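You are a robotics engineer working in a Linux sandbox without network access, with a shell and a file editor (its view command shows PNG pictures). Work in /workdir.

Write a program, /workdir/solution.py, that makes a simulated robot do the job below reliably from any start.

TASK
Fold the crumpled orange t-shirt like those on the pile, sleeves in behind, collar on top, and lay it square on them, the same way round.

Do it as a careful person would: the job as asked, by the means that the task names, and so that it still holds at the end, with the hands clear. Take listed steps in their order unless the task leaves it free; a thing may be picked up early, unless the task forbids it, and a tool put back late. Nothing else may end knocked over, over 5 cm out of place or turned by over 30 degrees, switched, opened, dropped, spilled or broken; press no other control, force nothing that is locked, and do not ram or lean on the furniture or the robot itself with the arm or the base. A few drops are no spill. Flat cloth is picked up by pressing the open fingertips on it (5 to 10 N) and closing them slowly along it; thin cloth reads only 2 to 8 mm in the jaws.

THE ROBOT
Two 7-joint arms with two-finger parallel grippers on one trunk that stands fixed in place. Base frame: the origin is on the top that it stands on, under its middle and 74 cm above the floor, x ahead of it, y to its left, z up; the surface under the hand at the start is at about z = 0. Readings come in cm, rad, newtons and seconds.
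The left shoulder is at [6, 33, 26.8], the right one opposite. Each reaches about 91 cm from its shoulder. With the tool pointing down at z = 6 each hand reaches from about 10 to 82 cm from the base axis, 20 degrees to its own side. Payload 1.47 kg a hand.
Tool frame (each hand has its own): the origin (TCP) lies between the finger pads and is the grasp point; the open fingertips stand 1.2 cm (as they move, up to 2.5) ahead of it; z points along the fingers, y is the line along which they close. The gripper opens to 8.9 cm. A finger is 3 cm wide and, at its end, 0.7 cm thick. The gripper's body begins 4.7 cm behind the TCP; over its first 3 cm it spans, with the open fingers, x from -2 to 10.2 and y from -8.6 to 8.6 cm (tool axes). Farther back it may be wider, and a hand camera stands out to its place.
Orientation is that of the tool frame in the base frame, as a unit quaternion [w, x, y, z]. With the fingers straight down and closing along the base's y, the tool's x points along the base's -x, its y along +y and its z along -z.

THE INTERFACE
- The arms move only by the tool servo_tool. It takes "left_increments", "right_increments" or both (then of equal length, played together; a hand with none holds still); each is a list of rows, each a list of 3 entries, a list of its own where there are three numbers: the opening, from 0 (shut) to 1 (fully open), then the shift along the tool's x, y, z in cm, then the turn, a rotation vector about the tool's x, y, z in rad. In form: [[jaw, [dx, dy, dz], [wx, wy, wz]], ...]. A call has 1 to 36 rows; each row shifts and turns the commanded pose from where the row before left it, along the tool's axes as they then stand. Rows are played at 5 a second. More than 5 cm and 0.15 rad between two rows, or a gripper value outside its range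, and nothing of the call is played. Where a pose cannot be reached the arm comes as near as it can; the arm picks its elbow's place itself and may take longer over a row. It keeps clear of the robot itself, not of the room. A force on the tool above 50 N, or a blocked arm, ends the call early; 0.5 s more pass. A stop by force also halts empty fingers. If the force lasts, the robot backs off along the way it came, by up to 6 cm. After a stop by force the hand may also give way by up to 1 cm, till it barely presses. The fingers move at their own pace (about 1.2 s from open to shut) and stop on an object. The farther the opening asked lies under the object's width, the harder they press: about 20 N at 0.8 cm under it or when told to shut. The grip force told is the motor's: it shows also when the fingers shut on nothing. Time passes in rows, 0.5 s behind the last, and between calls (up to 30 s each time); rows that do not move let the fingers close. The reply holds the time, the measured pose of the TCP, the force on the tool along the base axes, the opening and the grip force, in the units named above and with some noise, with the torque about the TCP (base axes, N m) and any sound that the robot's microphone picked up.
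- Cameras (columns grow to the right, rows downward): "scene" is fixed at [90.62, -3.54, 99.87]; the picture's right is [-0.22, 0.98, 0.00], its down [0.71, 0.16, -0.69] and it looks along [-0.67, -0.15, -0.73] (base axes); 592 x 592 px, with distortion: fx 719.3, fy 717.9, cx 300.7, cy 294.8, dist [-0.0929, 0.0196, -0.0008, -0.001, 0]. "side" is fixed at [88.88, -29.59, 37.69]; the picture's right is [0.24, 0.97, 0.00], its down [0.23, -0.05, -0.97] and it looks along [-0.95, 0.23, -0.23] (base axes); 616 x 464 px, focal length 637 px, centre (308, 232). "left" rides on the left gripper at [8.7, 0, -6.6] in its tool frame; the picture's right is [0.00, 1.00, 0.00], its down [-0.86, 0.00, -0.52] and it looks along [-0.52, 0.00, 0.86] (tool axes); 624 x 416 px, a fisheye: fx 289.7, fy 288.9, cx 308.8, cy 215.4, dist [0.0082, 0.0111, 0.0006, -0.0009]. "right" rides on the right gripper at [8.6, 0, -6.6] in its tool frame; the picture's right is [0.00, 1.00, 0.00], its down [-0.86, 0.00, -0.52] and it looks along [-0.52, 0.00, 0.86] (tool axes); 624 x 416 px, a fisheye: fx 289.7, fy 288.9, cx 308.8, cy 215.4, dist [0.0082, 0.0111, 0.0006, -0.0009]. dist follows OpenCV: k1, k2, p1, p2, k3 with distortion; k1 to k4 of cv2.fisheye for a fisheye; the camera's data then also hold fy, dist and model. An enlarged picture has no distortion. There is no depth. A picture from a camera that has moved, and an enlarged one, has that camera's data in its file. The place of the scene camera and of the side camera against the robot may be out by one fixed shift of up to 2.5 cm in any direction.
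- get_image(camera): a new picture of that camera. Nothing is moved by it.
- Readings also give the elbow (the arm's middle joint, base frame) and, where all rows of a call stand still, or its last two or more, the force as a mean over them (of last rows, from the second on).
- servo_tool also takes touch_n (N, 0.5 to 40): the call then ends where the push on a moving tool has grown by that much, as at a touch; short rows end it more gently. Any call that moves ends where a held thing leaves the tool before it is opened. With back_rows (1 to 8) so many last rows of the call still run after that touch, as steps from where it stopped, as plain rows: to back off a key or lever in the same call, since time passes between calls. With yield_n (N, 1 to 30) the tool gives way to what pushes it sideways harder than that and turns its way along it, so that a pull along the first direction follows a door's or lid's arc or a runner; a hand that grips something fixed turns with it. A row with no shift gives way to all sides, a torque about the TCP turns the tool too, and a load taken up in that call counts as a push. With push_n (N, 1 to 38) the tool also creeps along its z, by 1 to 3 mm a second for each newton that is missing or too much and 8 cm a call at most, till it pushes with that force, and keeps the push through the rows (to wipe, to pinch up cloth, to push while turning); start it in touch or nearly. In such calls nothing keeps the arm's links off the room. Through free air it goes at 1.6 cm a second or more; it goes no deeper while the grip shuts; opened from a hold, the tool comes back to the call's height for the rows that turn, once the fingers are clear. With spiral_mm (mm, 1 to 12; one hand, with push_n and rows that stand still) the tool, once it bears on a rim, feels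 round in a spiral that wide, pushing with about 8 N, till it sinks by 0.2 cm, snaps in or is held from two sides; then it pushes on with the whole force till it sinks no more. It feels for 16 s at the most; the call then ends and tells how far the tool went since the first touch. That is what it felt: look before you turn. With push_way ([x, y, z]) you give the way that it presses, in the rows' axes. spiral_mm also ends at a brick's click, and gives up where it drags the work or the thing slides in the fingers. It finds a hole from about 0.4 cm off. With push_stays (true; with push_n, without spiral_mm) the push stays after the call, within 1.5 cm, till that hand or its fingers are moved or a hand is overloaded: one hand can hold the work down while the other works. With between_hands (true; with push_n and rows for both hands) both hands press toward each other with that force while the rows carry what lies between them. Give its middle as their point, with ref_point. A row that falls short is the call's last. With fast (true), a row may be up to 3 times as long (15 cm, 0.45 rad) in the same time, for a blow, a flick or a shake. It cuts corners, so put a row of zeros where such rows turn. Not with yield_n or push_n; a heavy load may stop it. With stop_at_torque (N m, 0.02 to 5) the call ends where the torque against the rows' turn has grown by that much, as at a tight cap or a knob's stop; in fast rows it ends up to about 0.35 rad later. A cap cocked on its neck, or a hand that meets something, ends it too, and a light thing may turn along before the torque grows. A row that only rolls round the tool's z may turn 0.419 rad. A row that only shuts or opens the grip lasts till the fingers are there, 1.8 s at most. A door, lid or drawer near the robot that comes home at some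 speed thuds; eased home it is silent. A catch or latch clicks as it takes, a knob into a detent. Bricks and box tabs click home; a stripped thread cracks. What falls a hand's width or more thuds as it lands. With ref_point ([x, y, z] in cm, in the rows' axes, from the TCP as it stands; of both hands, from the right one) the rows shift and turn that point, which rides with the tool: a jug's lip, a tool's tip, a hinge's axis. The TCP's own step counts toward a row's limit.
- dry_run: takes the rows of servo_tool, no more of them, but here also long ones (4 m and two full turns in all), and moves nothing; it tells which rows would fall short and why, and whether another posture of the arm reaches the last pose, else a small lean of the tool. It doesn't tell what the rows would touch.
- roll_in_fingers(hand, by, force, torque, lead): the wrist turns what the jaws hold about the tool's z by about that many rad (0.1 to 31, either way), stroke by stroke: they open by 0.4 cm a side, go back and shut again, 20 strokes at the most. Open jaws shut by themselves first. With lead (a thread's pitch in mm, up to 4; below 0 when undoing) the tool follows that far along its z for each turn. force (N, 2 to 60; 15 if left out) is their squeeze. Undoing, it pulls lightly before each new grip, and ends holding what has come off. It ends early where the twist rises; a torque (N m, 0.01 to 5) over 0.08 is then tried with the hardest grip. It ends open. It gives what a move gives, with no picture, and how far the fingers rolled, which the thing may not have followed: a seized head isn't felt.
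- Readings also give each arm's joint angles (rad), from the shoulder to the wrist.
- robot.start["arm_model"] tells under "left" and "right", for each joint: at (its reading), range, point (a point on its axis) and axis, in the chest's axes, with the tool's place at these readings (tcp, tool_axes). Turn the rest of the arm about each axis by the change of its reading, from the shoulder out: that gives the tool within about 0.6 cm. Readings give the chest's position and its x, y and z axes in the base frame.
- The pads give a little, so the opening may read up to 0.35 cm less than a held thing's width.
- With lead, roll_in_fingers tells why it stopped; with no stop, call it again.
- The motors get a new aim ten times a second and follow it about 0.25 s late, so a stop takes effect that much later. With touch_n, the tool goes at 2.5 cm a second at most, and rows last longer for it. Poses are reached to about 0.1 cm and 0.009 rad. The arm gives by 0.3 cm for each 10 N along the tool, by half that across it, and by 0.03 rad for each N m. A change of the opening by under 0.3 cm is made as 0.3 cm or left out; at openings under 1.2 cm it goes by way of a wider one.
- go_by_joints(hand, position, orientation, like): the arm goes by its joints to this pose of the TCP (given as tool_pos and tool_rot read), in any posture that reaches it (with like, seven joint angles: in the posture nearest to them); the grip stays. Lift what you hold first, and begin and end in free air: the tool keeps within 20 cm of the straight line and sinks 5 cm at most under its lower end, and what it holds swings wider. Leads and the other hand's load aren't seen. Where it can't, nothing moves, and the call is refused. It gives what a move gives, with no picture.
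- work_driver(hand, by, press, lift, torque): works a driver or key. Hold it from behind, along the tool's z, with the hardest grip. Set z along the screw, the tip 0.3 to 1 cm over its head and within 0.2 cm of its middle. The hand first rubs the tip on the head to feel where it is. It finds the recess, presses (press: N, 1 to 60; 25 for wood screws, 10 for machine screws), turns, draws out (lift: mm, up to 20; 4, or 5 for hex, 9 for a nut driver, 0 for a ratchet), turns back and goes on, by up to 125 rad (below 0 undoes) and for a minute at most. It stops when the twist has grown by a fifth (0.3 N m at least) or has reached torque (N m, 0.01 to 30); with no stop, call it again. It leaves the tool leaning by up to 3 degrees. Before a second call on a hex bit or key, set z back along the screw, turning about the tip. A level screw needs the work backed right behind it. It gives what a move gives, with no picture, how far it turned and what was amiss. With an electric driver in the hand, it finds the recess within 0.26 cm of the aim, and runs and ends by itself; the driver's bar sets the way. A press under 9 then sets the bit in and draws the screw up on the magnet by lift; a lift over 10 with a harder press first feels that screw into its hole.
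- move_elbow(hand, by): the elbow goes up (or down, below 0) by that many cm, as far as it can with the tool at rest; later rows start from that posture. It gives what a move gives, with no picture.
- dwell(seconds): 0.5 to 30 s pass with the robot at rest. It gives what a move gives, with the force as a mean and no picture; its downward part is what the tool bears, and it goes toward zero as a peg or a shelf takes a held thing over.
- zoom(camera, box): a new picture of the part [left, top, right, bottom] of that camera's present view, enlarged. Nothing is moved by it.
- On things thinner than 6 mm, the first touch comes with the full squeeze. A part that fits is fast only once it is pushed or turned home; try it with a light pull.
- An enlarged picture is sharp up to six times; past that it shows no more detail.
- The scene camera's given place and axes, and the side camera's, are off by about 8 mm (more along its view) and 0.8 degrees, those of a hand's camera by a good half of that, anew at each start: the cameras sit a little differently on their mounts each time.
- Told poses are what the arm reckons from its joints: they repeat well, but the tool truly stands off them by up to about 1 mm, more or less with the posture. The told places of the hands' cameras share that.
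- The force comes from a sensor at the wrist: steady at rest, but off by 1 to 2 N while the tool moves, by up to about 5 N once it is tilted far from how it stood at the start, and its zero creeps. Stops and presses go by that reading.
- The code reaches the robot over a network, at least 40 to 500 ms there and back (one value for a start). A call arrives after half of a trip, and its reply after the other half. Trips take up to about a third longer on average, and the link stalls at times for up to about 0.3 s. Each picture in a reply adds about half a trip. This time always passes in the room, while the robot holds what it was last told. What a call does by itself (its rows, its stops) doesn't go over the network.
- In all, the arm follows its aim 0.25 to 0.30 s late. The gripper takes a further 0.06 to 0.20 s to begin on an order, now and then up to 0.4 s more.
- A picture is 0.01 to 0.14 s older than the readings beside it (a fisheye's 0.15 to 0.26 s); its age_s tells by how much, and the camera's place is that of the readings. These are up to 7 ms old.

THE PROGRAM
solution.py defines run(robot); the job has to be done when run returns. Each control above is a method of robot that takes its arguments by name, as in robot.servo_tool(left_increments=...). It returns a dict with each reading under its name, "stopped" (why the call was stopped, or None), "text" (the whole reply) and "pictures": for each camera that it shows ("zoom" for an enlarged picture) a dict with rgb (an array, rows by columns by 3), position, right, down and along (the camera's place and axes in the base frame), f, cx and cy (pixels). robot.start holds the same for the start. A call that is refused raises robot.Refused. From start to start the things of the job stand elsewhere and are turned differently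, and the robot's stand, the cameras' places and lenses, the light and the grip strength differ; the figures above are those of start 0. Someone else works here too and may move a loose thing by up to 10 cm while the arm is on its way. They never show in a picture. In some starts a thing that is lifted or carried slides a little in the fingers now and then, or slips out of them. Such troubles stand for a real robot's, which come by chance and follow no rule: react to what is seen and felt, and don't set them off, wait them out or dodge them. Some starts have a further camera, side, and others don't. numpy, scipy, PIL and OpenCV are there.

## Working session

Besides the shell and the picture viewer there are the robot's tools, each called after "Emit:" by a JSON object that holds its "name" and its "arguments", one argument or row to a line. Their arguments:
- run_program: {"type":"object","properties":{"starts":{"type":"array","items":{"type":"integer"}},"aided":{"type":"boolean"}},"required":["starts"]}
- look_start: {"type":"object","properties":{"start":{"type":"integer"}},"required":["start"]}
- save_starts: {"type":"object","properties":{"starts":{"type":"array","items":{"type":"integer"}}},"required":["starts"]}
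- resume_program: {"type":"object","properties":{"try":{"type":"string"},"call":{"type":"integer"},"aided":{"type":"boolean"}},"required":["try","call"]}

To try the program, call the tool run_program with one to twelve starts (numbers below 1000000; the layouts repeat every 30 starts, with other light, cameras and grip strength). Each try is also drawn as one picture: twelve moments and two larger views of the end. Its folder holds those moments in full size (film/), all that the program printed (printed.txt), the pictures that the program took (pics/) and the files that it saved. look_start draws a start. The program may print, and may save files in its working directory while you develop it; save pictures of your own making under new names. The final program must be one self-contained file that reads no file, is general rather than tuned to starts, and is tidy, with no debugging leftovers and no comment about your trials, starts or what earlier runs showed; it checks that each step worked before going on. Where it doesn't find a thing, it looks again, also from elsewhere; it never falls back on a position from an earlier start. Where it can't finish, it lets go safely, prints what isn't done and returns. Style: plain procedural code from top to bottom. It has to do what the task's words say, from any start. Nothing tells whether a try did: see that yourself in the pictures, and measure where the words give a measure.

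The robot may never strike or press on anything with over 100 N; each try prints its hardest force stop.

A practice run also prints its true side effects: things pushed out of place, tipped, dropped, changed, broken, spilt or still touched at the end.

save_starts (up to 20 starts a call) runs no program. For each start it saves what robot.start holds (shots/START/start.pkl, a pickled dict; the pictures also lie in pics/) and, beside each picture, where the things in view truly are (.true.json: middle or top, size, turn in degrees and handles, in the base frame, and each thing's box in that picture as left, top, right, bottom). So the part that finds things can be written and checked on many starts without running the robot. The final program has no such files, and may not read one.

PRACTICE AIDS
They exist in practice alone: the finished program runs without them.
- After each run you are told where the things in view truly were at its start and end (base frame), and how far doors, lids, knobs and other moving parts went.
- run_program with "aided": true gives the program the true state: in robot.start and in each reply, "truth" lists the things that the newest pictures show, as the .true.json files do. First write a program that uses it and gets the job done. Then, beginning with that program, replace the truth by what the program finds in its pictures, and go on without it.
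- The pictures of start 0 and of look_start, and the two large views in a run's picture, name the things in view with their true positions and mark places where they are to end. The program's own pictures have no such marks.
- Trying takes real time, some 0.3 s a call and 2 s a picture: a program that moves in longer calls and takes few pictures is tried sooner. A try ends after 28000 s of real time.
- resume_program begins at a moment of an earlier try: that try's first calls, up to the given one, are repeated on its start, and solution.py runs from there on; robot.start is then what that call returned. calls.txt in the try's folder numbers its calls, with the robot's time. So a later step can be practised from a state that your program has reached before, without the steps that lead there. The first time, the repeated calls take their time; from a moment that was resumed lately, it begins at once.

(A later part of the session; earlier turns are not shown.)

```bash
cd /workdir; cat dev/p2_view.py dev/p3_hands.py
```

```text
CELL = 0.25  # cm to a cell of the map of the table; rows run along x, columns along y
MAP_FROM = np.array([-25.0, -80.0])
MAP_SHAPE = (400, 640)
PLACES = MAP_FROM + CELL * np.indices(MAP_SHAPE).transpose(1, 2, 0)
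HEM_WIDTH, SLEEVE_SPAN, SHIRT_LENGTH = 33.0, 51.0, 45.2  # of the shirt as it lies flat
FOLDED = (21.3, 23.6)  # about the width and length of a folded shirt
STRIP = 19.4  # between the folds of its sides; it spreads a little as it is folded further
PRINT_MARGINS = (14.5, 10.6, 7.4, 10.6)  # from the middle of its print to the collar, a side, the fold and a side
BODY_ROWS = np.arange(3.0, 20.0, 2)  # distances from the hem at which the body's sides are clear of the sleeves


def take_picture(camera):
    reply = W["robot"].get_image(camera=camera)
    W["truth"] = reply.get("truth")  #DEV
    return reply["pictures"][camera]


def top_view(picture, height):
    """A hand camera's picture as a map of the level at that height, and the cells that it shows."""
    offset = np.dstack([PLACES, np.full(MAP_SHAPE, height)]) - picture["position"]
    x, y, z = offset @ picture["right"], offset @ picture["down"], offset @ picture["along"]
    radius = np.hypot(x, y) + 1e-9
    angle = np.arctan2(radius, z)
    scale = angle * np.polyval(np.r_[picture["dist"][::-1], 1], angle ** 2) / radius
    columns, rows = picture["cx"] + picture["f"] * x * scale, picture["cy"] + picture["fy"] * y * scale
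    rgb = np.ascontiguousarray(picture["rgb"])
    view = cv2.remap(rgb, columns.astype(np.float32), rows.astype(np.float32), cv2.INTER_LINEAR)
    seen = (angle < 1.04) & (rows > 1) & (rows < len(rgb) - 2) & (columns > 1) & (columns < rgb.shape[1] - 2)
    view = cv2.GaussianBlur(view.astype(np.float32), (0, 0), 0.7) + 1
    pale = seen & (view[..., 2] > 0.6 * view[..., 0]) & (PLACES[..., 0] < 48)
    bright = view[pale].sum(1) > np.median(view[pale].sum(1))
    return view / np.median(view[pale][bright], axis=0), seen


def orange(view):
    red, green, blue = view.transpose(2, 0, 1)
    return (green < 0.7 * red) & (blue < 0.6 * red) & (red > 0.15)


def depth_in(mask):
    """How far each cell lies inside the mask, in cm; below zero outside."""
    inside, outside = (cv2.distanceTransform(m.astype(np.uint8), cv2.DIST_L2, 0) for m in (mask, ~mask))
    return CELL * np.where(mask, inside - 0.5, 0.5 - outside)


def value_at(field, places):
    cells = (np.asarray(places, float) - MAP_FROM) / CELL
    return ndimage.map_coordinates(field, np.moveaxis(cells, -1, 0), order=1, mode="nearest")


def blobs(mask, least):
    """The connected parts of a mask that cover at least so many square cm, the largest first."""
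    labels, count = ndimage.label(mask)
    areas = np.bincount(labels.ravel(), minlength=count + 1)[1:] * CELL ** 2
    return [labels == k + 1 for k in np.argsort(-areas) if areas[k] >= least]


def box_of(mask, along=None):
    """Middle, direction, width and length of the smallest rectangle round a mask, and how full it is."""
    points = PLACES[mask].astype(np.float32)
    middle, (length, width), angle = cv2.minAreaRect(points)
    way = heading(angle)
    if width > length if along is None else abs(way @ along) < 0.707:
        way, width, length = normal(way), length, width
    if along is not None and way @ along < 0:
        way = -way
    width, length = width + CELL, length + CELL
    return {"middle": np.array(middle), "along": way, "width": width, "length": length,
            "fill": len(points) * CELL ** 2 / (width * length)}


def beyond_box(box, places):
    """How far places lie outside a rectangle; below zero inside."""
    offset = places - box["middle"]
    return np.maximum(np.abs(offset @ box["along"]) - box["length"] / 2,
                      np.abs(offset @ normal(box["along"])) - box["width"] / 2)


def find_table_end(views):
    """Where the table ends ahead, and whether a board stands there rather than the grey floor lying beyond."""
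    x, middle = PLACES[:, 0, 0], np.abs(PLACES[0, :, 1]) < 24
    bare = np.hstack([np.where((view[..., 1:2] < 0.58 * view[..., :1]), 1.0, view)[:, middle] for view, _ in views])
    profile = np.log(np.median(bare, axis=1))
    steps = np.abs(ndimage.gaussian_filter1d(profile, 2, axis=0, order=1)).sum(1) * ((x > 40) & (x < 71))
    end = np.argmax(steps > 0.6 * steps.max())
    end += np.argmax(steps[end:end + 8])
    red, _, blue = np.median(profile[end + 4:end + 16], axis=0)
    return x[end], red - blue > 0.3


def find_print(view, seen, near=None):
    """The rectangle of a whole white print that lies on orange cloth, or None."""
    cloth = orange(view) & seen
    holes = ndimage.binary_fill_holes(cloth) & ~cloth
    for hole in blobs(holes, 60):
        box = box_of(hole)
        if box["fill"] > 0.82 and box["length"] < 14 and (near is None or np.linalg.norm(box["middle"] - near) < 14):
            return box
    return None


def find_clutter(views):
    """Places round the rims of dark things, such as a basket, that stand on the table near the work."""
    dark = np.all([(view.max(2) < 0.62) & ~ndimage.binary_fill_holes(orange(view)) & seen for view, seen in views], 0)
    dark &= (PLACES[..., 0] > 12) & (PLACES[..., 0] < min(W["end"] - 2, 50)) & (np.abs(PLACES[..., 1]) < 44)
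    places = [np.zeros((0, 2))]
    for part in blobs(ndimage.binary_opening(dark, iterations=3), 60):
        low, high = PLACES[part].min(0) + 3, PLACES[part].max(0) - 3
        grid = np.mgrid[low[0]:high[0]:6j, low[1]:high[1]:3j]
        places.append(grid.reshape(2, -1).T)
    return np.vstack(places)


def white_holes(view, cloth):
    """The cells of white that orange cloth surrounds."""
    return ndimage.binary_fill_holes(cloth) & ~cloth & (view[..., 2] > 0.55 * view[..., 0])


def find_cloth(views):
    """The shirt's silhouette from both hands' views, with its outline and how much of the print shows."""
    fields, weights, holes = [], [], []
    for view, seen in views:
        cloth = orange(view) & seen & (PLACES[..., 0] < W["end"] + (-0.5 if W["board"] else 3))
        cloth = ndimage.binary_opening(cloth & (beyond_box(W["pile"], PLACES) > 0.6), iterations=1)
        holes.append(white_holes(view, cloth))
        fields.append(np.clip(depth_in(ndimage.binary_fill_holes(cloth)), -4, 4))
        weights.append(np.clip(depth_in(seen), 0.001, 2))
    field = np.average(fields, axis=0, weights=weights)
    parts = blobs((field > 0) & (beyond_box(W["pile"], PLACES) > 0.6), 60)
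    clear = [(part & (beyond_box(W["pile"], PLACES) > 6) & (np.abs(PLACES[..., 1]) < 42)).sum() for part in parts]
    if not parts or max(clear) * CELL ** 2 < 40:
        return None
    mask = ndimage.binary_fill_holes(parts[int(np.argmax(clear))])
    contour = max(cv2.findContours(mask.astype(np.uint8), cv2.RETR_EXTERNAL, cv2.CHAIN_APPROX_NONE)[0], key=len)
    outline = ndimage.gaussian_filter1d(MAP_FROM + CELL * contour[:, 0, ::-1], 1.5, axis=0, mode="wrap")
    normals = np.roll(outline, -3, 0) - np.roll(outline, 3, 0)
    normals = np.c_[normals[:, 1], -normals[:, 0]] / (np.linalg.norm(normals, axis=1, keepdims=True) + 1e-9)
    normals *= np.sign(np.sum((outline - outline.mean(0)) * normals))
    known = depth_in(views[0][1] | views[1][1])
    real = (value_at(known, outline) > 0.8) & (outline[:, 0] < W["end"] - 0.8)
    return {"mask": mask, "depth": depth_in(mask), "area": mask.sum() * CELL ** 2, "middle": PLACES[mask].mean(0),
            "outline": (outline + 0.5 * CELL * normals)[real],
            "print": min((hole & mask).sum() for hole in holes) * CELL ** 2}


def find_corners(cloth):
    """The silhouette's jutting corners: place, the way into the cloth, and the share of a disc that cloth fills."""
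    inside = PLACES[cloth["mask"]][::3]
    tree, corners = cKDTree(inside), []
    shares = 3 * CELL ** 2 * tree.query_ball_point(cloth["outline"], 4.5, return_length=True) / (np.pi * 4.5 ** 2)
    for k in np.argsort(shares):
        tip = cloth["outline"][k]
        if shares[k] < 0.43 and all(np.linalg.norm(tip - other[0]) > 5 for other in corners):
            corners.append((tip, unit(inside[tree.query_ball_point(tip, 4.5)].mean(0) - tip), shares[k]))
    return corners


def edge_along(depth, start, way):
    """How far a silhouette reaches from a place inside it along a direction."""
    steps = np.arange(0, 60, 0.1)
    return steps[np.argmax(value_at(depth, start + steps[:, None] * way) < 0)]


def way_into(cloth, a, b):
    """The direction square to the line from a to b in which most of the cloth lies."""
    way = normal(unit(a - b))
    return way if (cloth["middle"] - a) @ way > 0 else -way


def find_hems(cloth, corners):
    """Pairs of square corners with a straight edge between them, as (misfit, a, b); the likeliest hem comes first."""
    hems = []
    for k, (a, _, a_share) in enumerate(corners):
        for b, _, b_share in corners[:k]:
            width, along = np.linalg.norm(a - b), way_into(cloth, a, b)
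            if cloth["area"] < 780 or not 22 < width < 38 or max(a_share, b_share) > 0.39:
                continue
            edge = np.abs(value_at(cloth["depth"], np.linspace(a, b, 20))).mean()
            sides = sum(abs(value_at(cloth["depth"], tip + np.arange(2, 11)[:, None] * along).mean()) for tip in (a, b))
            hems.append((edge + 0.4 * sides + abs(width - HEM_WIDTH) / (12 if cloth["area"] > 1050 else 6), a, b))
    return sorted(hems, key=lambda hem: hem[0])


def side_edges(cloth, shirt, sign, rows):
    """How far the cloth reaches to one side of the shirt's middle line, at some distances from its hem."""
    across = sign * normal(shirt["along"])
    return np.array([edge_along(cloth["depth"], shirt["hem"] + row * shirt["along"], across) for row in rows])


def extent(cloth, origin, way):
    return ((PLACES[cloth["mask"]] - origin) @ way).max()


def measure_flat(cloth, a, b):
    """The middle line of a shirt that lies flat with its hem from a to b and both sleeves out; None if it doesn't."""
    shirt = {"hem": (a + b) / 2, "along": way_into(cloth, a, b)}
    for _ in range(3):
        length = extent(cloth, shirt["hem"], shirt["along"])
        rows = np.r_[BODY_ROWS, length - 6, length - 5]
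        left, right = (side_edges(cloth, shirt, sign, rows) for sign in (1, -1))
        slope, offset = np.polyfit(rows, (left - right) / 2, 1)
        across = normal(shirt["along"])
        shirt = {"hem": shirt["hem"] + offset * across, "along": unit(shirt["along"] + slope * across)}
    sleeves = [extent(cloth, shirt["hem"], sign * across) for sign in (1, -1)]
    body = np.r_[left[:-2], right[:-2]]
    log("  flat? area %d length %.1f sleeves %s left %s right %s" % (cloth["area"], length, np.round(sleeves, 1), left.round(1), right.round(1)))  #DEV
    if (cloth["area"] < 1340 or not 39 < length < 48 or min(sleeves) < 20.5 or min(left[-2], right[-2]) < 13
            or np.abs(body - HEM_WIDTH / 2).max() > 3):
        return None
    return dict(shirt, length=length, half=np.median(body))


def measure_pile(pictures, near):
    """The pile's rectangle, with `along` toward the collar, its top and its print, from two pictures; or None."""
    marks = [find_print(*top_view(picture, 3), near) for picture in pictures]
    if None in marks:
        return None
    rays = [(picture["position"][:2] - mark["middle"]) / (picture["position"][2] - 3)
            for picture, mark in zip(pictures, marks)]
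    rise = (marks[0]["middle"] - marks[1]["middle"]) @ (rays[1] - rays[0]) / np.sum((rays[1] - rays[0]) ** 2)
    mark = (marks[0]["middle"] + marks[1]["middle"] + rise * (rays[0] + rays[1])) / 2
    solid = np.all([ndimage.binary_fill_holes(orange(top_view(picture, 3 + rise)[0])) for picture in pictures], 0)
    ways = [heading(bearing(marks[0]["along"]) + turn) for turn in (0, 90, 180, 270)]
    reaches = np.array([edge_along(depth_in(solid), mark, way) for way in ways])
    misfits = [np.minimum(np.abs(np.roll(reaches, -k) - PRINT_MARGINS), 4).sum() for k in range(4)]
    along = ways[int(np.argmin(misfits))]
    rough = {"middle": mark + 4.1 * along, "along": along, "width": FOLDED[0], "length": FOLDED[1]}
    parts = blobs(solid & (beyond_box(rough, PLACES) < 4), 300)
    if min(misfits) > 9 or not parts:
        return None
    return dict(box_of(parts[0], along), top=3 + rise, mark=mark, rough=rough)


LOOK = {"left": np.array([36, 15, 43.5, 0, 16, 0, 1.0]), "right": np.array([36, -15, 43.5, 360, 16, 0, 1.0])}
PARK = {"left": np.array([36, 42, 34, 20, 0, 0, 1.0]), "right": np.array([36, -42, 34, 340, 0, 0, 1.0])}
LOOK_POSTURE = [0.45, -0.1, 0, 1.45, 0.1, 2.0, -2.66]
LEAN_CHANGES = np.mgrid[-50:51:5, -50:51:5].reshape(2, -1).T
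# How far the entries of a route's corner may be changed to make room.
FIXED, LEANING, FREE = (0,) * 7, (0, 0, 0, 0, 15, 15, 0), (8, 8, 4, 50, 25, 25, 0)


def upward(leans):
    """The direction from the fingertips to the wrist."""
    angles = np.radians(np.linalg.norm(leans, axis=-1, keepdims=True))
    return np.concatenate([np.radians(leans) * np.sinc(angles / np.pi), np.cos(angles)], -1)


def easy_lean(hand, tips, lean):
    """The lean nearest to the wanted one that keeps the wrist within reach and off foot, mast and board."""
    leans = np.asarray(lean, float) + LEAN_CHANGES
    wrists = tips + 28.5 * upward(leans)
    reach = wrists - W["arm"][hand]["points"][0]
    strains = [25 - np.hypot(reach[:, 0], reach[:, 1]), np.linalg.norm(reach, axis=1) - 67,
               13 - np.hypot(wrists[:, 0] + 3, wrists[:, 1]), wrists[:, 0] + 10 - W["walls"][1],
               np.linalg.norm(leans, axis=1) - 55]
    return leans[np.argmin(np.linalg.norm(LEAN_CHANGES, axis=1) + 20 * np.maximum(strains, 0).sum(0))]


def raised(pose, by):
    return changed(pose, z=pose[2] + by)


def grip_at(edge, inward, opening, height=0.0, margin=0.5):
    """A pinch across an edge: the outer finger comes down just inside it, the inner one stays put in closing."""
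    return {"start": edge + (margin + opening / 2) * inward, "end": edge + (margin + opening) * inward,
            "way": inward, "opening": opening, "height": height, "tilt": np.zeros(2)}


def scoop_at(edge, inward, opening, height):
    """A grip on the edge of a stack of layers: the inner finger comes down on it, the outer one on the table."""
    grip = grip_at(edge, inward, opening, height, P["scoop margin"])
    return dict(grip, end=grip["end"] - 0.6 * inward, tilt=-min(10 + 15 * height, 24) * inward)


def grip_round(place, way, opening):
    """A pinch that closes evenly on a place."""
    return {"start": place, "end": place, "way": way, "opening": opening, "height": 0.3, "tilt": np.zeros(2)}


def swivelled(grip, angle):
    """The same pinch with its closing direction turned."""
    way = heading(bearing(grip["way"]) + angle)
    return dict(grip, way=way, end=grip["start"] + np.linalg.norm(grip["end"] - grip["start"]) * way)


def station_poses(hand, stations, yaw):
    """Poses with shut jaws for stations [x, y, z, turn from the yaw, wanted lean x, lean y]."""
    return [np.r_[s[:3], yaw + s[3], easy_lean(hand, s[:3], s[4:]), 0] for s in np.array(stations, float)]


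def grip_routes(hand, grip, stations):
    """Ways to come down on a grip, shut the jaws and take the cloth through the stations."""
    carried, options = np.array(station_poses(hand, stations, 0)), []
    for yaw in (bearing(grip["way"]) - 90) % 180 + np.array([-180, 0, 180, 360]):
        if abs(yaw - bearing(grip["start"] - foot(hand)) - 180) > 200:
            continue
        tilt = np.zeros((1, 4 + len(carried), 7))
        tilt[0, 1:4, 4:6] = 10 * heading(yaw)
        ways = np.concatenate([leeway(FREE, LEANING, FIXED, FIXED, *[LEANING] * len(carried)), tilt])
        lean = easy_lean(hand, np.r_[grip["start"], 0], grip["tilt"]) @ heading(yaw) * heading(yaw)
        down = np.r_[grip["start"], grip["height"] + 0.8, yaw, lean, grip["opening"] / FULL_OPENING]
        over, shut = raised(down, 9), changed(down, xy=grip["end"], lean=lean + grip["tilt"], jaw=0)
        between = (pose_of(hand) + over) / 2
        for cost, via in ((0, between), (0.1, changed(between, xy=(36, 22 * SIDE[hand]), z=32, yaw=yaw, lean=0))):
            options.append((np.vstack([via, over, down, shut, carried + [0, 0, 0, yaw, 0, 0, 0]]), ways,
                            cost + lean @ lean / 600))
    return options


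def aside_routes(hand, count):
    """Ways for a hand that has nothing to do: staying where it is, or going out of the way."""
    return [([pose] * count, leeway(*[FIXED] * count), cost) for pose, cost in ((pose_of(hand), 0), (PARK[hand], 0.1))]


def plan(grips, stations, cost=0.0):
    """The best routes for the hands that have a grip; a hand with none keeps out of the way."""
    count = 4 + len(next(iter(stations.values())))
    chosen = choose({hand: grip_routes(hand, grips[hand], stations[hand]) if hand in grips
                     else aside_routes(hand, count) for hand in HANDS})
    log("  plan %s room %.1f cost %.1f" % (list(grips), chosen["room"], chosen["cost"] + cost), chosen["explain"], "tilts", [int(np.hypot(*chosen["routes"][h][2, 4:6])) for h in grips])  #DEV
    return dict(chosen, grips=grips, cost=chosen["cost"] + cost)


def best_plan(tries):
    """The cheapest plan that leaves room, out of tries (cost, grips, stations), or None. Missed grips cost extra."""
    best = None
    tries = [(cost + 3 * sum(hand in grips and np.linalg.norm(grips[hand]["start"] - place) < 3
                             for hand, place in W["missed"]), grips, stations) for cost, grips, stations in tries]
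    for cost, grips, stations in sorted(tries, key=lambda each: each[0])[:20]:
        if best and best["cost"] < cost + 1.5:
            break
        chosen = plan(grips, stations, cost)
        if chosen["room"] > 0.3 and (best is None or chosen["cost"] < best["cost"]):
            best = chosen
    return best


def plan_on(stations):
    """Routes that take the hands, as they stand, through further stations."""
    chosen = choose({hand: [(station_poses(hand, stations[hand], pose_of(hand)[3]),
                             leeway(*[LEANING] * len(stations[hand])), 0)] for hand in HANDS})
    log("  plan on %.1f" % chosen["room"], chosen["explain"])  #DEV
    return chosen


def holding(hand):
    return W["jaw"][hand] < 0.05 and W["now"][hand + "_finger_gap"] > 0.13


def come_down(routes, hands):
    """Sets the open fingertips just over the cloth. False if they don't get there."""
    corner = {hand: 1.5 * np.sin(np.radians(np.hypot(*routes[hand][2, 4:6]))) for hand in hands}
    return (move({hand: routes[hand][:2] for hand in HANDS}, step=9, turn=16, fast=True) and
            move({hand: [raised(routes[hand][2], corner[hand] + by) for by in (1.5, 0)] for hand in hands}, step=4))


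def closing_poses(hand, route):
    """Poses that close the jaws along the cloth from where they press on it."""
    down = pose_of(hand)
    shares = np.linspace(0, 1 - 1.4 / FULL_OPENING / route[2][6], P["closing"] + 1)[1:]
    shift = np.r_[(route[3] - route[2])[:2], 0, 0, 0, 0, -down[6]]
    return [down + share * shift + [0.01 * k, 0, 0, 0, 0, 0, 0] for k, share in enumerate(np.r_[shares, 1, 1, 1], 1)]


def scooping_poses(hand, grip):
    """Poses that keep the inner finger on a stack of layers while the outer one gathers them from the table up."""
    down, poses = pose_of(hand), []
    stack = max(down[2] - 1.5 * np.sin(np.radians(np.hypot(*down[4:6]))) - P["floor"], 0)
    for opening in np.r_[np.linspace(grip["opening"], 1.6, 5), 0, 0, 0]:
        span = max(opening, 1.2)
        tilt = np.arcsin(min(stack / (span + 0.7), 0.42))
        inward = (grip["opening"] - span * np.cos(tilt)) / 2
        poses.append(np.r_[down[:2] + inward * grip["way"], down[2] - span / 2 * np.sin(tilt), down[3],
                           down[4:6] - np.degrees(tilt) * grip["way"], opening / FULL_OPENING])
    return poses


def pinch(chosen):
    """Presses the open fingertips on the cloth and closes them along it. True if all the hands have cloth."""
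    routes, hands = chosen["routes"], list(chosen["grips"])
    W["slipped"], stacked = False, chosen["grips"][hands[0]]["tilt"].any()
    if come_down(routes, hands):
        move({hand: pose_of(hand) for hand in hands}, rows=7 if stacked else 3, push_n=7)
        if stacked:
            move({hand: scooping_poses(hand, chosen["grips"][hand]) for hand in hands})
        else:
            move({hand: closing_poses(hand, routes[hand]) for hand in hands}, push_n=7)
    empty = [(hand, chosen["grips"][hand]["start"]) for hand in hands if not holding(hand)]
    W["missed"] = W["missed"] + empty if empty else []
    return not empty


def carry(chosen, first=0, last=None, **pace):
    """Takes the cloth through some of the plan's stations, with the leans set anew for the arms' present postures."""
    ahead = {hand: route[4 + first:] for hand, route in chosen["routes"].items()}
    anew = choose({hand: [(route, leeway(*[LEANING if hand in chosen["grips"] else FIXED] * len(route)), 0)]
                   for hand, route in ahead.items()})
    log("  plan carry %.1f" % anew["room"], anew["explain"])  #DEV
    for hand in HANDS:
        ahead[hand][:] = anew["routes"][hand]
    return move({hand: chosen["routes"][hand][4:][first:last] for hand in chosen["grips"]}, **pace)


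def let_go(wipes):
    """Opens the jaws of some hands and lifts them off the cloth, each stroking its edge flat along a vector."""
    options, steps = {}, ((0.2, 0), (0.45, 0), (0.7, 0.1), (0.9, 0.5), (1, 1.8), (1, 4.5), (1, 8))
    for hand in HANDS:
        here = changed(pose_of(hand), jaw=max(W["jaw"][hand], P["release"]))
        route = [here + np.r_[share * np.asarray(wipes.get(hand, (0, 0))), rise, 0, 0, 0, 0] for share, rise in steps]
        ways = np.zeros((4, len(steps), 7))
        ways[0, :, 0] = ways[1, :, 1] = [0, 0, 0, 0.3, 1, 2, 3]
        ways[2, :, 4] = ways[3, :, 5] = [0, 1, 2, 4, 7, 10, 15]
        options[hand] = [(route, ways, 0)] if hand in wipes else aside_routes(hand, len(steps))[:1]
    chosen = choose(options)
    log("  plan release %.1f" % chosen["room"], chosen["explain"])  #DEV
    move({hand: chosen["routes"][hand] for hand in wipes})


def go_look():
    """Brings both hands to where their cameras overlook the table."""
    for _ in range(3):
        options = {}
        for hand in HANDS:
            here, goal, side = pose_of(hand), LOOK[hand], SIDE[hand]
            middle = (here + goal) / 2
            firsts = [changed((3 * here + goal) / 4, z=max(here[2], 18)), changed(here, xy=(36, 20 * side), z=24, lean=0),
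                      changed(here, xy=(30, 52 * side), z=26, lean=0)]
            seconds = [middle, changed(middle, xy=(36, 20 * side), z=32), changed(goal, xy=(36, 35 * side), z=30)]
            options[hand] = [([a, b, goal], leeway(FREE, FREE, FIXED), 0.1 * (i + j))
                             for i, a in enumerate(firsts) for j, b in enumerate(seconds)]
        chosen = choose(options)
        log("  back %.1f" % chosen["room"], chosen["explain"])  #DEV
        legs = 3 if chosen["room"] > 0 else 1
        if move({hand: chosen["routes"][hand][:legs] for hand in HANDS}, step=9, turn=18, fast=True) and legs == 3:
            break
    for hand in HANDS:
        if abs(joints(hand)[2]) > 0.25 or np.linalg.norm(pose_of(hand) - LOOK[hand]) > 6:
            turn = orientation(LOOK[hand])[0]
            try:
                W["now"] = W["robot"].go_by_joints(
                    hand=hand, position=(LOOK[hand][:3] - turn.apply(FINGERTIPS)).tolist(),
                    orientation=np.roll(turn.as_quat(), 1).tolist(), like=LOOK_POSTURE)
            except W["robot"].Refused:
                pass


def look():
    go_look()
    return [top_view(take_picture(hand), 0.5) for hand in HANDS]


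def look_at_pile(near):
    """Takes two pictures from above a place and measures the pile there; None if there is none."""
    hand, other = HANDS if near[1] > 0 else HANDS[::-1]
    options = []
    for yaw in range(-60, 421, 30):
        way = heading(yaw)
        a, b = (np.r_[near + 6 * way + k * normal(way), 37, yaw, 16 * way, 1] for k in (6, -6))
        via = changed((pose_of(hand) + a) / 2, xy=(36, 0.8 * near[1]))
        options.append(([via, a, b], leeway(FREE, FIXED, FIXED), abs(yaw - pose_of(hand)[3]) / 200))
    chosen = choose({hand: options, other: aside_routes(other, 3)})
    log("  pile look %.1f" % chosen["room"], chosen["explain"], chosen["routes"][hand][1].round())  #DEV
    pictures = []
    for legs in (slice(0, 2), slice(2, 3)):
        routes = {each: chosen["routes"][each][legs] for each in HANDS}
        if chosen["room"] < 0 or not move(routes, step=9, turn=18, fast=True):
            return None
        W["now"] = W["robot"].dwell(seconds=0.5)
        pictures.append(take_picture(hand))
    pile = measure_pile(pictures, near)
    log("pile", pile and {k: np.round(v, 2).tolist() for k, v in pile.items() if k != "rough"})  #DEV
    keep("pile", show(top_view(pictures[0], pile["top"] if pile else 4)[0], near))  #DEV
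    return pile
```

```bash
cd /workdir; sed -n 1,290p dev/p4_steps.py
```

```text
def begin(robot):
    """Notes the robot's state and turns the hands toward the table, well back from anything ahead."""
    W.update(robot=robot, now=robot.start, walls=[-18, 200], things=np.array([[200, 0, 0, 1.0]]))
    W.update(held=[], missed=[], turned=None, hem_holds=0, stage="open")
    W["jaw"] = {hand: min(1.0, robot.start[hand + "_finger_gap"] / FULL_OPENING) for hand in HANDS}
    learn_arms(robot.start)
    move({"left": changed(pose_of("left"), xy=(36, 16), z=33, jaw=1),
          "right": changed(pose_of("right"), xy=(36, min(-22, pose_of("right")[1])), z=33, jaw=1)}, step=9, fast=True)
    move({hand: changed(pose_of(hand), yaw=LOOK[hand][3]) for hand in HANDS}, step=14, turn=24, fast=True)


def note_things(pile, clutter):
    """Keeps the pile and the clutter in mind, as obstacles and as the bounds of the room for folding."""
    W["pile"], W["clutter"] = pile, clutter
    stack = [np.r_[pile["middle"] + a * pile["along"] + b * normal(pile["along"]), 0, pile["top"]]
             for a in (-8, 0, 8) for b in (-7, 0, 7)]
    W["things"] = np.array(stack + [np.r_[place, z, 3.5] for place in clutter for z in (4, 11)])
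    y, radius = W["things"][:, 1], W["things"][:, 3] + 0.5 + 0.3 * W["things"][:, 2]
    W["span"] = (y + radius)[y < 0].max(initial=-45), (y - radius)[y > 0].min(initial=45)


def survey():
    """Finds the end of the table, the clutter and the pile. False if there is no pile to be seen."""
    views = look()
    W["end"], W["board"] = find_table_end(views)
    W["walls"] = [-200, W["end"]] if W["board"] else [-18, 200]
    log("end", W["end"], W["board"])  #DEV
    cloth = np.any([orange(view) & seen for view, seen in views], 0) & (PLACES[..., 0] < W["end"] - 1)
    places = sorted((PLACES[part].mean(0) for part in blobs(cloth, 40)), key=lambda place: -abs(place[1]))
    for place in places + [np.array(spot, float) for spot in ((30, 38), (30, -38), (5, -58), (5, 58))]:
        pile = look_at_pile(place)
        if pile and np.linalg.norm(pile["middle"] - place) > 9:
            pile = look_at_pile(pile["middle"])
        if pile:
            note_things(dict(pile, **pile["rough"], top=pile["top"] + 1), find_clutter(views))
            return True
        go_look()
    return False


def middle_for(width):
    """The y nearest to the robot's middle at which something that wide lies clear of the pile and the clutter."""
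    low, high = W["span"][0] + width / 2, W["span"][1] - width / 2
    return min(max(0, low), high) if W["pile"]["middle"][1] > 0 else max(min(0, high), low)


def out_of_bounds(place):
    """How far a place lies past where the fingers can press on the table."""
    return max(0.0, place[0] - W["end"] + (3.0 if W["board"] else 1.0))


def draw_out(cloth, corners):
    """Lifts the shirt by its most jutting corner so that it hangs free, and lays it out lengthwise."""
    log("OP draw_out")  #DEV
    x, high = min(W["end"] - 15, 37), min(W["span"][1] - 5, 17)
    spots = [(6 * share - 0.8 * np.linalg.norm(tip - cloth["middle"]), tip + 3.2 * inward, inward)
             for tip, inward, share in corners] + [(0, cloth["middle"], np.array([1.0, 0]))]
    tries = []
    for cost, place, inward in spots:
        for hand, start, end in (("right", high, -38), ("left", -28, high)):
            for k, turn in enumerate((0, 45, -45, 90)):
                grip = grip_round(place, heading(bearing(inward) + turn), 5)
                stations = [[*(place + 4 * unit([x - place[0], 0])), 13, 0, 0, 0], [x, start, 56, 0, 0, 0],
                            [x - 1, (start + end) / 2, 28, 0, 0, 0], [x - 2, end, 2, 0, 0, 0]]
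                tries.append((4 * cost + 0.2 * k + 2 * (hand == "left"), {hand: grip}, {hand: stations}))
    chosen = best_plan(tries)
    if chosen:
        if pinch(chosen) and carry(chosen, 0, 2):
            log("hanging", truth_now())  #DEV
            carry(chosen, 2)
        W["held"] = [pose_of(hand)[:2] for hand in chosen["grips"]]
        let_go(dict.fromkeys(chosen["grips"], (0, 0)))
    return chosen is not None


def level_stations(path, width, turn=0.0):
    """Stations for two level hands `width` apart, whose middle follows a path of (x, y, z, turn, wanted lean x)."""
    return {hand: [[*((x, y) + SIDE[hand] * width / 2 * heading(90 + angle)), z, turn + angle, lean, 0]
                   for x, y, z, angle, lean in path] for hand in HANDS}


def lifting_try(cost, grips, top):
    """A try at lifting the cloth by two grips, which turn about their middle till they are level at the top."""
    left, right = (grips[hand]["end"] for hand in HANDS)
    turn, width = (90 - bearing(left - right) + 180) % 360 - 180, 0.96 * np.linalg.norm(left - right) - 1
    path = [(*((left + right) / 2 * (1 - share) + share * np.array(top[:2])), height * top[2], (turned - 1) * turn, lean)
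            for share, turned, height, lean in ((0.12, 0.08, 0.25, 0), (0.55, 0.55, 0.65, 0), (1, 1, 1, -15))]
    return cost + max(abs(turn) - 100, 0) / 8, grips, level_stations(path, width, turn)


def hang_up(chosen):
    """Lifts the cloth and draws the hands apart until it is taut. Gives their distance, or None without a hold."""
    if not (pinch(chosen) and carry(chosen, 0)):
        let_go(dict.fromkeys(HANDS, (0, 0)))
        return None
    step = np.array([0, (54 - pose_of("left")[1] + pose_of("right")[1]) / 2, 0, 0, 0, 0, 0])
    if not W["slipped"] and step[1] > 0:
        move({hand: pose_of(hand) + SIDE[hand] * step for hand in HANDS}, step=0.5, touch_n=2.5)
    log("stretched", pose_of("left")[1] - pose_of("right")[1], truth_now())  #DEV
    return pose_of("left")[1] - pose_of("right")[1]


def lay_down(routes, wipe=(0, 0), **pace):
    move(routes, **pace)
    W["held"] = [pose_of(hand)[:2] for hand in HANDS]
    let_go(dict.fromkeys(HANDS, wipe))


def lay_short(width):
    """Lays down what hangs between the hands so that its lower part lies flat, and all of it within reach."""
    y = middle_for(width + 4)
    near = max(16, 6 + np.sqrt(max(20 ** 2 - max(33 - abs(y) - width / 2, 0) ** 2, 0)))
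    far = min(W["end"] - (4.5 if W["board"] else 1), near + 33)
    path = [(far, y, 35, 0, -15), (near + 3, y, 38 - far + near, 0, 0), (near, y, 2, 0, 10)]
    lay_down(plan_on(level_stations(path, width - 1.2))["routes"])


def hang_by_corners(corners):
    """Hangs the shirt by a corner that was held last and the one that hung lowest, and lays it down again."""
    log("OP corners")  #DEV
    held = np.linspace(W["held"][0], W["held"][-1], 30)
    away = [np.linalg.norm(held - tip, axis=1).min() for tip, _, _ in corners]
    tries = []
    for i, (a, a_inward, a_share) in enumerate(corners):
        for k, (b, b_inward, b_share) in enumerate(corners):
            apart = np.linalg.norm(a - b)
            worth = max(away[i], away[k]) - min(away[i], away[k]) / 2 + 0.15 * apart - 40 * (a_share + b_share)
            top = (min(W["end"] - 6, 46), middle_for(apart + 4), 47)
            for turn in (0, 45, -45) if apart > 18 else ():
                way = heading(bearing(a - b) + 90 + turn)
                grips = {"left": grip_round(a + 2.6 * a_inward, way, 4.5), "right": grip_round(b + 2.6 * b_inward, way, 4.5)}
                tries.append(lifting_try(abs(turn) / 60 - worth, grips, top))
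    chosen = best_plan(tries)
    width = chosen and hang_up(chosen)
    if width:
        lay_short(width)
    return chosen is not None


def hem_grips(cloth, left, right, opening, height=0.0, margin=0.5):
    """Ways to pinch a hem just inside its two corners, square to it or aslant, as (cost, grips)."""
    along, grips = way_into(cloth, left, right), {}
    for hand, corner in zip(HANDS, (left, right)):
        out = SIDE[hand] * unit(left - right)
        inside = corner + 4 * along - 4 * out
        place = inside + (min(edge_along(cloth["depth"], inside, out), 6) - 1.9) * out
        edge = place - min(edge_along(cloth["depth"], place, -along), 7) * along
        farther = out_of_bounds(edge + margin * along) / max(-along[0], 0.2)
        if value_at(cloth["depth"], [inside])[0] < 0.3 or farther > 3.5:
            return []
        grips[hand] = grip_at(edge, along, opening, height, margin + farther)
    inward = np.sign(normal(along) @ (right - left))
    return [(slant / 30, {hand: swivelled(grips[hand], SIDE[hand] * inward * slant) for hand in HANDS})
            for slant in (0, 30, 55)]


def long_path():
    """The path of the hem's middle that lays the whole shirt out toward the robot."""
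    top = np.array([W["end"] - 2.5 if W["board"] else W["end"] + 4, middle_for(SLEEVE_SPAN)])
    top[0] = min(top[0], 58)
    hem = np.array([max(top[0] - 44, P["hem x"]), 0.3 * top[1]])
    angle = bearing(top - hem)
    return [(*top, 43, angle, -15), (*(0.38 * top + 0.62 * hem), 17.5, angle, 0), (*hem, 2, angle, 0)]


def print_shows():
    """Whether the hands' cameras see the print on the part of the shirt that lies on the table already."""
    ahead = (PLACES[..., 0] > pose_of("left")[0]) & (np.abs(PLACES[..., 1]) < 16)
    views = [top_view(take_picture(hand), 0.5) for hand in HANDS]
    for view, seen in views: keep("face", show(view * seen[..., None])[100:350, 175:465])  #DEV
    areas = [(white_holes(view, orange(view) & seen) & ahead).sum() * CELL ** 2 for view, seen in views]
    log("face", areas, truth_now())  #DEV
    return max(areas) > 15


def turn_about(width, way):
    """Puts the hem down sideways, so that the hands can change corners. False if there is no room for that.

    `way` is the x of the direction in which the shirt lay from its hem when it was gripped, as the hands stand now."""
    x, plans = min(W["end"] - (7 if W["board"] else 4), 49) - width / 2, []
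    for sign, y in ((1, 2), (-1, -6)):
        turn = -90 * sign * np.sign(way)
        path = [(x + 4, 0, 40, 0, 0), (x + 2, y - 7 * sign, 47, turn / 2, 0), (x, y - 13 * sign, 40, turn, 0),
                (x, y - 12 * sign, 14, turn, 0), (x, y, 2, turn, 0)]
        plans.append(dict(plan_on(level_stations(path, width - 1.2)), sign=sign))
    chosen = min(plans, key=lambda each: each["cost"] - 0.5 * each["sign"])
    if chosen["room"] > 0.3:
        log("OP turn about")  #DEV
        lay_down(chosen["routes"])
        out, ahead = unit(W["held"][1] - W["held"][0]), np.array([0, chosen["sign"]])
        W["turned"] = (W["held"][1] + 2 * out + ahead, W["held"][0] - 2 * out + ahead)
    return chosen["room"] > 0.3


def hang_by_hem(cloth, pairs):
    """Hangs the shirt by the corners of its hem and lays it out flat, if that brings its back on top.

    Each pair is (cost, the left hand's corner, the right hand's corner)."""
    log("OP hem", len(pairs))  #DEV
    path = long_path()
    top = (min(path[0][0], W["end"] - 1), path[0][1], 50)
    chosen = best_plan([lifting_try(cost + more, grips, top) for cost, left, right in pairs
                        for more, grips in hem_grips(cloth, left, right, P["hem"])])
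    width = chosen and hang_up(chosen)
    if width and (W["slipped"] or abs(width - 32) > 3.5):
        lay_short(width)
    elif width:
        W["hem_holds"] += 1
        routes = plan_on(level_stations(path, width - 0.6))["routes"]
        move({hand: routes[hand][:2] for hand in HANDS}, step=4)
        left, right = (chosen["grips"][hand] for hand in HANDS)
        if not (print_shows() and turn_about(width, -left["way"] @ normal(left["end"] - right["end"]))):
            lay_down({hand: routes[hand][2:] for hand in HANDS}, step=3)
    return chosen is not None


def hem_pairs(cloth, hems):
    """The ways to take the likely hems; those that should bring the shirt's back on top cost less."""
    pairs = []
    for misfit, a, b in hems:
        for left, right in ((a, b), (b, a)):
            flips = way_into(cloth, a, b) @ normal(left - right) > 0
            wrong = cloth["print"] > 70 and not flips or cloth["print"] < 45 and cloth["area"] > 1000 and flips
            pairs.append((4 * misfit + 4 * wrong, left, right))
    return pairs


def open_further(cloth, corners, hems):
    """Takes the next step toward a shirt that lies flat on its front."""
    turned, W["turned"] = W["turned"], None
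    if turned and hang_by_hem(cloth, [(0, *turned)]):
        return
    if W["hem_holds"] < 4 and hang_by_hem(cloth, hem_pairs(cloth, hems)):
        return
    W["hem_holds"] = 0
    corners = [corner for corner in corners if not out_of_bounds(corner[0] + 2 * corner[1])]
    if not W["held"] or box_of(cloth["mask"])["length"] < 32 or not hang_by_corners(corners):
        draw_out(cloth, corners)


def fold(holds, line, way):
    """Folds the cloth over a line, given by a place on it and the way across it, by one of the holds (cost, grips)."""
    tries, drop = [], P["drop"]
    for cost, grips in holds:
        stations = {}
        for hand, grip in grips.items():
            reach = (line - grip["end"]) @ way
            stations[hand] = [[*(grip["end"] + ahead * reach * way), 0.6 * drop + up * reach, 0, *(ahead / 2 * P["lean"] * way)]
                              for ahead, up in ((0.25, 0.55), (0.9, 0.8), (1.6, 0.55))]
            stations[hand].append([*(grip["end"] + (2 * reach - 0.4 * drop) * way), drop, 0, *(P["lean"] * way)])
        tries.append((cost, grips, stations))
    chosen = best_plan(tries)
    if chosen:
        if pinch(chosen):
            carry(chosen, 0, step=3)
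        let_go(dict.fromkeys(HANDS, P["wipe"] * way))
    return chosen is not None


def fold_side(cloth, shirt, sign, at_hem, at_collar):
    """Folds one side in with its sleeve, over a line that lies so far from the middle at the hem and at the collar."""
    along, across = shirt["along"], sign * normal(shirt["along"])
    points = PLACES[cloth["mask"]]
    tip = points[np.argmax(points @ (across + 0.1 * along))]
    sleeve = tip - 4 * across - 0.8 * along
    hem = shirt["hem"] + (shirt["half"] - 4) * across + 4 * along
    hem = hem - (edge_along(cloth["depth"], hem, -along) - 2.0) * along
    grips = [grip_at(place + edge_along(cloth["depth"], place, across) * across, -across, opening)
             for place, opening in ((sleeve, P["sleeve"]), (hem, P["corner"]))]
    holds = [(0, dict(zip(hands, grips))) for hands in (HANDS[::sign], HANDS[::-sign])]
    return fold(holds, shirt["hem"] + at_hem * across, -sign * normal(unit(shirt["length"] * along + (at_collar - at_hem) * across)))


def first_fold(cloth, shirt):
    """How far from the middle the left side's fold runs at the hem and at the collar; None unless it is neat."""
    across, along = normal(shirt["along"]), shirt["along"]
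    shirt["hem"] = shirt["hem"] + (extent(cloth, shirt["hem"], along) - shirt["length"]) * along
    shirt["hem"] = shirt["hem"] - (np.median(side_edges(cloth, shirt, -1, BODY_ROWS)) - shirt["half"]) * across
    rows = np.arange(3, shirt["length"] - 5, 2)
    edges = side_edges(cloth, shirt, 1, rows)
    line = np.polyfit(rows, edges, 1)
    ends = np.polyval(line, [0, shirt["length"]])
    log("  first fold", ends.round(1), edges.round(1).tolist(), side_edges(cloth, shirt, -1, BODY_ROWS).round(1).tolist())  #DEV
    straight = np.abs(np.polyval(line, rows) - edges).max() < 1.3 * P["lax"]
    return ends if straight and np.abs(ends - STRIP / 2 - 0.3).max() < 2.5 * P["lax"] else None


def side_grips(cloth, middle, across, opening, height):
```

```bash
cd /workdir; sed -n 290,540p dev/p4_steps.py
```

```text
def side_grips(cloth, middle, across, opening, height):
    """Grips that gather all layers at both edges of folded cloth, level with a place; `across` leads to the left hand's."""
    return {hand: scoop_at(middle + edge_along(cloth["depth"], middle, SIDE[hand] * across) * SIDE[hand] * across,
                           -SIDE[hand] * across, opening, height) for hand in HANDS}


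def release_sides(wipe):
    out = unit((pose_of("left") - pose_of("right"))[:2])
    let_go({hand: wipe * SIDE[hand] * out for hand in HANDS})


def fold_in_half(cloth, strip):
    """Folds the strip's collar half onto its hem half. The hands roll by half a turn, so that the collar lands flat."""
    along, tries = strip["along"], []
    across = normal(along) * np.sign(along[0])
    for back in P["half back"]:
        middle = strip["middle"] + (strip["length"] / 2 - back) * along
        grips = side_grips(cloth, middle, across, P["half"], 0.3)
        lift = P["collar half"] + 0.3 * (strip["length"] - 43.7) - back
        path = [(0, 0.45 * lift), (0, lift), (-0.4 * lift, lift), (-0.95 * lift, 0.5 * lift + 1.5), (-1.3 * lift, 6),
                (-1.3 * lift - P["pull"], P["half drop"])]
        stations = {}
        for hand, grip in grips.items():
            out, roll = -grip["way"], 180 * np.sign(normal(along) @ grip["way"])
            stations[hand] = [[*(grip["end"] + ahead * along + P["half taut"] * out), z, share * roll,
                               *(P["half lean"] * out + P["half hang"] * (ahead < -0.5 * lift) * along)]
                              for (ahead, z), share in zip(path, P["shares"])]
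        tries.append((0.7 * back + 5 * max(out_of_bounds(grip["start"]) for grip in grips.values()), grips, stations))
    chosen = best_plan(tries)
    if chosen:
        if pinch(chosen):
            carry(chosen, 0, 2, step=3, turn=8)
            log("lifted", truth_now())  #DEV
            carry(chosen, 2, step=3, turn=8)
            log("laid", truth_now())  #DEV
        release_sides(P["half wipe"])
    return chosen is not None


def turn_packet(packet, turn):
    """Turns the folded shirt on the table, and slides it to the middle, under the open fingertips of both hands."""
    goal, options = np.array([min(34, W["end"] - 21), middle_for(36)]), {hand: [] for hand in HANDS}
    shares = np.linspace(0, 1, 5)
    for hand in HANDS:
        first = 90 * SIDE[hand] - turn / 2
        tilts = np.zeros((len(shares), 8, 7))
        for k, share in enumerate(shares):
            tilts[k, 2 + k, 4:6] = 10 * heading(first + share * turn)
        for yaw in first % 180 + np.array([-180, 0, 180, 360]):
            sweep = []
            for share in shares:
                out = heading(first + share * turn)
                place = (1 - share) * packet["middle"] + share * goal + P["turn r"] * out
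                sweep.append(np.r_[place, 2.4, yaw + share * turn, (13 + 22 * out[0]) * out, 0.9])
            route = [changed((pose_of(hand) + sweep[0]) / 2, z=28), raised(sweep[0], 9), *sweep, raised(sweep[-1], 9)]
            ways = np.concatenate([leeway(FREE, LEANING, *[FIXED] * len(shares), LEANING), tilts])
            options[hand].append((route, ways, abs(yaw - pose_of(hand)[3]) / 400))
    chosen = choose(options)
    log("  plan turn %.1f" % chosen["room"], chosen["explain"])  #DEV
    routes = chosen["routes"]
    if chosen["room"] < 0.3 or not move({hand: routes[hand][:2] for hand in HANDS}, step=9, turn=16, fast=True):
        return False
    move({hand: routes[hand][2] for hand in HANDS}, step=4)
    move({hand: pose_of(hand) for hand in HANDS}, rows=6, push_n=P["turn n"])
    move({hand: [changed(pose, z=pose_of(hand)[2] + P["turn up"]) for pose in routes[hand][2:7]] for hand in HANDS}, step=2, turn=6)
    move({hand: routes[hand][7] for hand in HANDS})
    return True


def moving_tries(cloth, packet, fold_at, along, level):
    """Tries at taking the folded shirt by its sides, near the collar, and laying it on a level with its fold at a place."""
    back, tries = -packet["along"], []
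    free = min(W["shirt"]["length"] - packet["length"] - P["hem spare"], packet["length"] - 6.5)
    log("  free", free, W["shirt"]["length"], packet["length"])  #DEV
    start = packet["middle"] + (edge_along(cloth["depth"], packet["middle"], back) - free) * back
    least = (bearing(along) - bearing(packet["along"]) + 180) % 360 - 180
    end, last = fold_at + free * along, bearing(along * np.sign(along[0]))
    for turn in (least, least - 360 * np.sign(least))[:1 + (abs(least) > 120)]:
        first, high = last - turn, level + free + 8
        grips = side_grips(cloth, start, heading(90 + first), P["scoop"], 1.3)
        left, right = (grips[hand]["end"] for hand in HANDS)
        middle, width = (left + right) / 2, np.linalg.norm(left - right) + P["taut"]
        hang, over = middle + 0.5 * free * back, fold_at - P["over"] * along
        path = [(*(middle + 0.1 * free * back), 0.55 * free, first, 0), (*hang, high - 3, first + 0.1 * turn, 0),
                (32, 0.75 * hang[1] + 0.25 * over[1], high, first + 0.7 * turn, 0), (*over, high - 2, last, 0),
                (*over, level + free + 1, last, 0), (*(end - 0.85 * free * along), level + 2 + 0.8 * free, last, 0),
                (*(end - 0.4 * free * along), level + 2.5 + 0.45 * free, last, 0), (*end, level + 3, last, 0)]
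        stations = level_stations(path, width, -first)
        leans = [P["hang lean"]] * 8 if along[0] < 0 else [0, 0, 10, 20, 18, 5, -12, -P["far lean"]]
        for hand in HANDS:
            for station, (_, _, _, angle, _), lean in zip(stations[hand], path, leans):
                station[4:] = 18 * SIDE[hand] * heading(90 + angle) + lean * heading(angle)
        tries.append((abs(turn) / 180, grips, stations))
    return tries


def put_on_pile(cloth, packet):
    """Lays the folded shirt on the pile and strokes its sides out. False if it can't be taken."""
    pile = W["pile"]
    fold_at = pile["middle"] - pile["length"] / 2 * pile["along"]
    chosen = best_plan(moving_tries(cloth, packet, fold_at, pile["along"], pile["top"]))
    if chosen is None:
        return False
    held = pinch(chosen)
    laid = held and carry(chosen, 0, 4, step=4) and carry(chosen, 4, step=2.5)
    if laid:
        move({hand: raised(pose_of(hand), -2) for hand in HANDS}, step=0.5, touch_n=2)
        log("on pile", truth_now())  #DEV
    elif held:
        move({hand: chosen["routes"][hand][5:2:-1] for hand in HANDS}, step=3)
    release_sides(P["packet wipe"])
    return laid


def place_in_reach(pile):
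    """Where a pile that lies beside one arm has to be for the other arm to reach it too; None if it does already."""
    x, y = pile["middle"]
    return None if abs(y) < 46 and x > 24 else np.array([max(x, min(31, W["end"] - 25)), np.clip(y, -P["pile y"], P["pile y"])])


def push_pile(goal, axis):
    """Pushes the pile by its lowest shirt, with two open fingers, till it stands level with a goal and square to it."""
    pile = W["pile"]
    hand, other = HANDS if pile["middle"][1] > 0 else HANDS[::-1]
    way = max((heading(bearing(goal["along"]) + turn) for turn in (0, 90, 180, 270)),
              key=lambda each: each[axis] * (goal["middle"] - pile["middle"])[axis])
    shift = (goal["middle"] - pile["middle"]) @ way * way
    if shift @ way < 1.5:
        return True
    touch = pile["middle"] - (1.7 + pile["length" if abs(way @ pile["along"]) > 0.7 else "width"] / 2) * way
    touch[1] += 1.5 * SIDE[hand] * (axis == 0)  # leaves the wrist more room beside its own shoulder
    options, tilt = [], np.zeros((1, 7, 7))
    tilt[0, 1:, 4:6] = 4 * way
    for yaw in bearing(way) % 180 + np.array([-180, 0, 180, 360]):
        down = np.r_[touch - 2.5 * way, 0.3, yaw, -P["push lean"] * way, 0.9]
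        clear = changed(down, xy=touch + shift - 2 * way)
        route = [changed((pose_of(hand) + down) / 2, z=28), raised(down, 14), down, changed(down, xy=touch),
                 changed(down, xy=touch + shift), clear, raised(clear, 13)]
        options.append((route, np.concatenate([leeway(FREE, LEANING, *[FIXED] * 4, LEANING), tilt]),
                        abs(yaw - pose_of(hand)[3]) / 200))
    note_things(dict(pile, top=-9), W["clutter"])
    chosen = choose({hand: options, other: aside_routes(other, 7)})
    log("  plan slide %.1f" % chosen["room"], chosen["explain"], chosen["routes"][hand][2].round())  #DEV
    routes = chosen["routes"]
    pushed = chosen["room"] > 0 and move({each: routes[each][:2] for each in HANDS}, step=9, turn=18, fast=True)
    if pushed:
        move({hand: raised(routes[hand][2], 6)})
        move({hand: raised(routes[hand][2], -2)}, step=0.5, touch_n=3)
        height = pose_of(hand)[2] + 0.4
        pushed = height < 1.2 and move({hand: [changed(pose, z=height) for pose in routes[hand][2:5]]}, step=1.2)
        move({hand: pose_of(hand) + routes[hand][5:] - routes[hand][4]})
    note_things(dict(pile, middle=pile["middle"] + pushed * shift), W["clutter"])
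    return pushed


def find_pile_again():
    """Measures the pile anew where it was last. False if it isn't there."""
    pile = look_at_pile(W["pile"]["middle"])
    if pile:
        note_things(pile, W["clutter"])
    return pile is not None


def slide_pile(goal, axes):
    """Slides the pile to a place, first along one of the base's axes and then along the other."""
    for axis in axes:
        for _ in range(3):
            pushed = push_pile(goal, axis)
            find_pile_again()
            if pushed:
                break


def put_away(cloth, packet):
    """Lays the folded shirt on the pile; a pile out of one arm's reach is slid nearer first, and back afterwards."""
    if P.get("pile look", 1):  #DEV
      find_pile_again()
    home, near = W["pile"], place_in_reach(W["pile"])
    if near is not None:
        slide_pile(dict(home, middle=near), (0, 1))
    go_look()
    put_on_pile(cloth, packet)
    go_look()
    find_pile_again()
    log("placed", truth_now())  #DEV
    if near is not None:
        slide_pile(home, (1, 0))


def fits(box, width, length):
    return abs(box["width"] - width) < 2.2 * P["lax"] and abs(box["length"] - length) < 2.2 * P["lax"] and box["fill"] > 0.85


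def next_step(cloth):
    """Checks what the last step has left, and takes the step that follows from it. True once the shirt is put away."""
    stage, shirt = W["stage"], W.get("shirt")
    box = box_of(cloth["mask"], shirt and shirt["along"])
    if stage == "halved" and (fits(box, FOLDED[0] + 1, FOLDED[1]) or P.get("force") and box["length"] < 30):
        turn = (bearing(W["pile"]["along"]) - bearing(box["along"]) + P.get("extra", 0) + 180) % 360 - 180
        if abs(turn) > 35:
            turn = turn / np.ceil(abs(turn) / 110)
            if turn_packet(box, turn):
                shirt["along"] = heading(bearing(box["along"]) + turn)
                return False
        if P.get("extra"): return True  #DEV
        put_away(cloth, box)
        return True
    if stage in ("both sides", "halved") and fits(box, FOLDED[0], shirt["length"] + 1):
        strip = box_of(cloth["mask"], W["toward collar"]) if stage == "halved" else box
        if fold_in_half(cloth, strip):
            W.update({"stage": "halved", "toward collar": strip["along"]})
            shirt["along"] = -strip["along"]
            return False
    ends = first_fold(cloth, shirt) if stage in ("one side", "both sides") and box["width"] > 28 else None
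    if ends is not None:
        at_hem, at_collar = np.clip(STRIP + np.array([0.8, 0.1]) - ends, STRIP / 2 - 1.2, STRIP / 2 + 1)
        if fold_side(cloth, shirt, -1, at_hem, at_collar):
            W["stage"] = "both sides"
            return False
    if stage != "open" and P.get("strict", 1) and cloth["area"] < 1340:  #DEV
        return True  #DEV
    corners = find_corners(cloth)
    hems = [hem for hem in find_hems(cloth, corners) if hem[0] < 2.5]
    log("  hems", [(round(m, 1), a.round().tolist(), b.round().tolist()) for m, a, b in find_hems(cloth, corners)[:2]], "corners", [(t.round().tolist(), round(s, 2)) for t, _, s in corners])  #DEV
    W["stage"] = "open"
    W["shirt"] = measure_flat(cloth, *hems[0][1:]) if hems and (cloth["print"] < 6 or P.get("any face")) else None
    if W["shirt"] and fold_side(cloth, W["shirt"], 1, STRIP / 2 + 0.2, STRIP / 2 - 0.5):
        W.update(stage="one side", held=[], hem_holds=0)
    else:
        W["opened"] = W.get("opened", 0) + 1  #DEV
        if W["opened"] > P["open steps"]: return True  #DEV
        open_further(cloth, corners, hems)
    return False


def run(robot):
    if not dev_setup(robot):  #DEV
      begin(Counting(robot))
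      if not survey():
        print("Not done: the pile of folded shirts was not found.")
        return
    for _ in range(P["steps"]):
        views = look()
        cloth = find_cloth(views)
        dev_look(views, cloth)  #DEV
        if cloth and next_step(cloth):
            break
    if P.get("end look", 1):  #DEV
      go_look()
      dev_end()  #DEV
```

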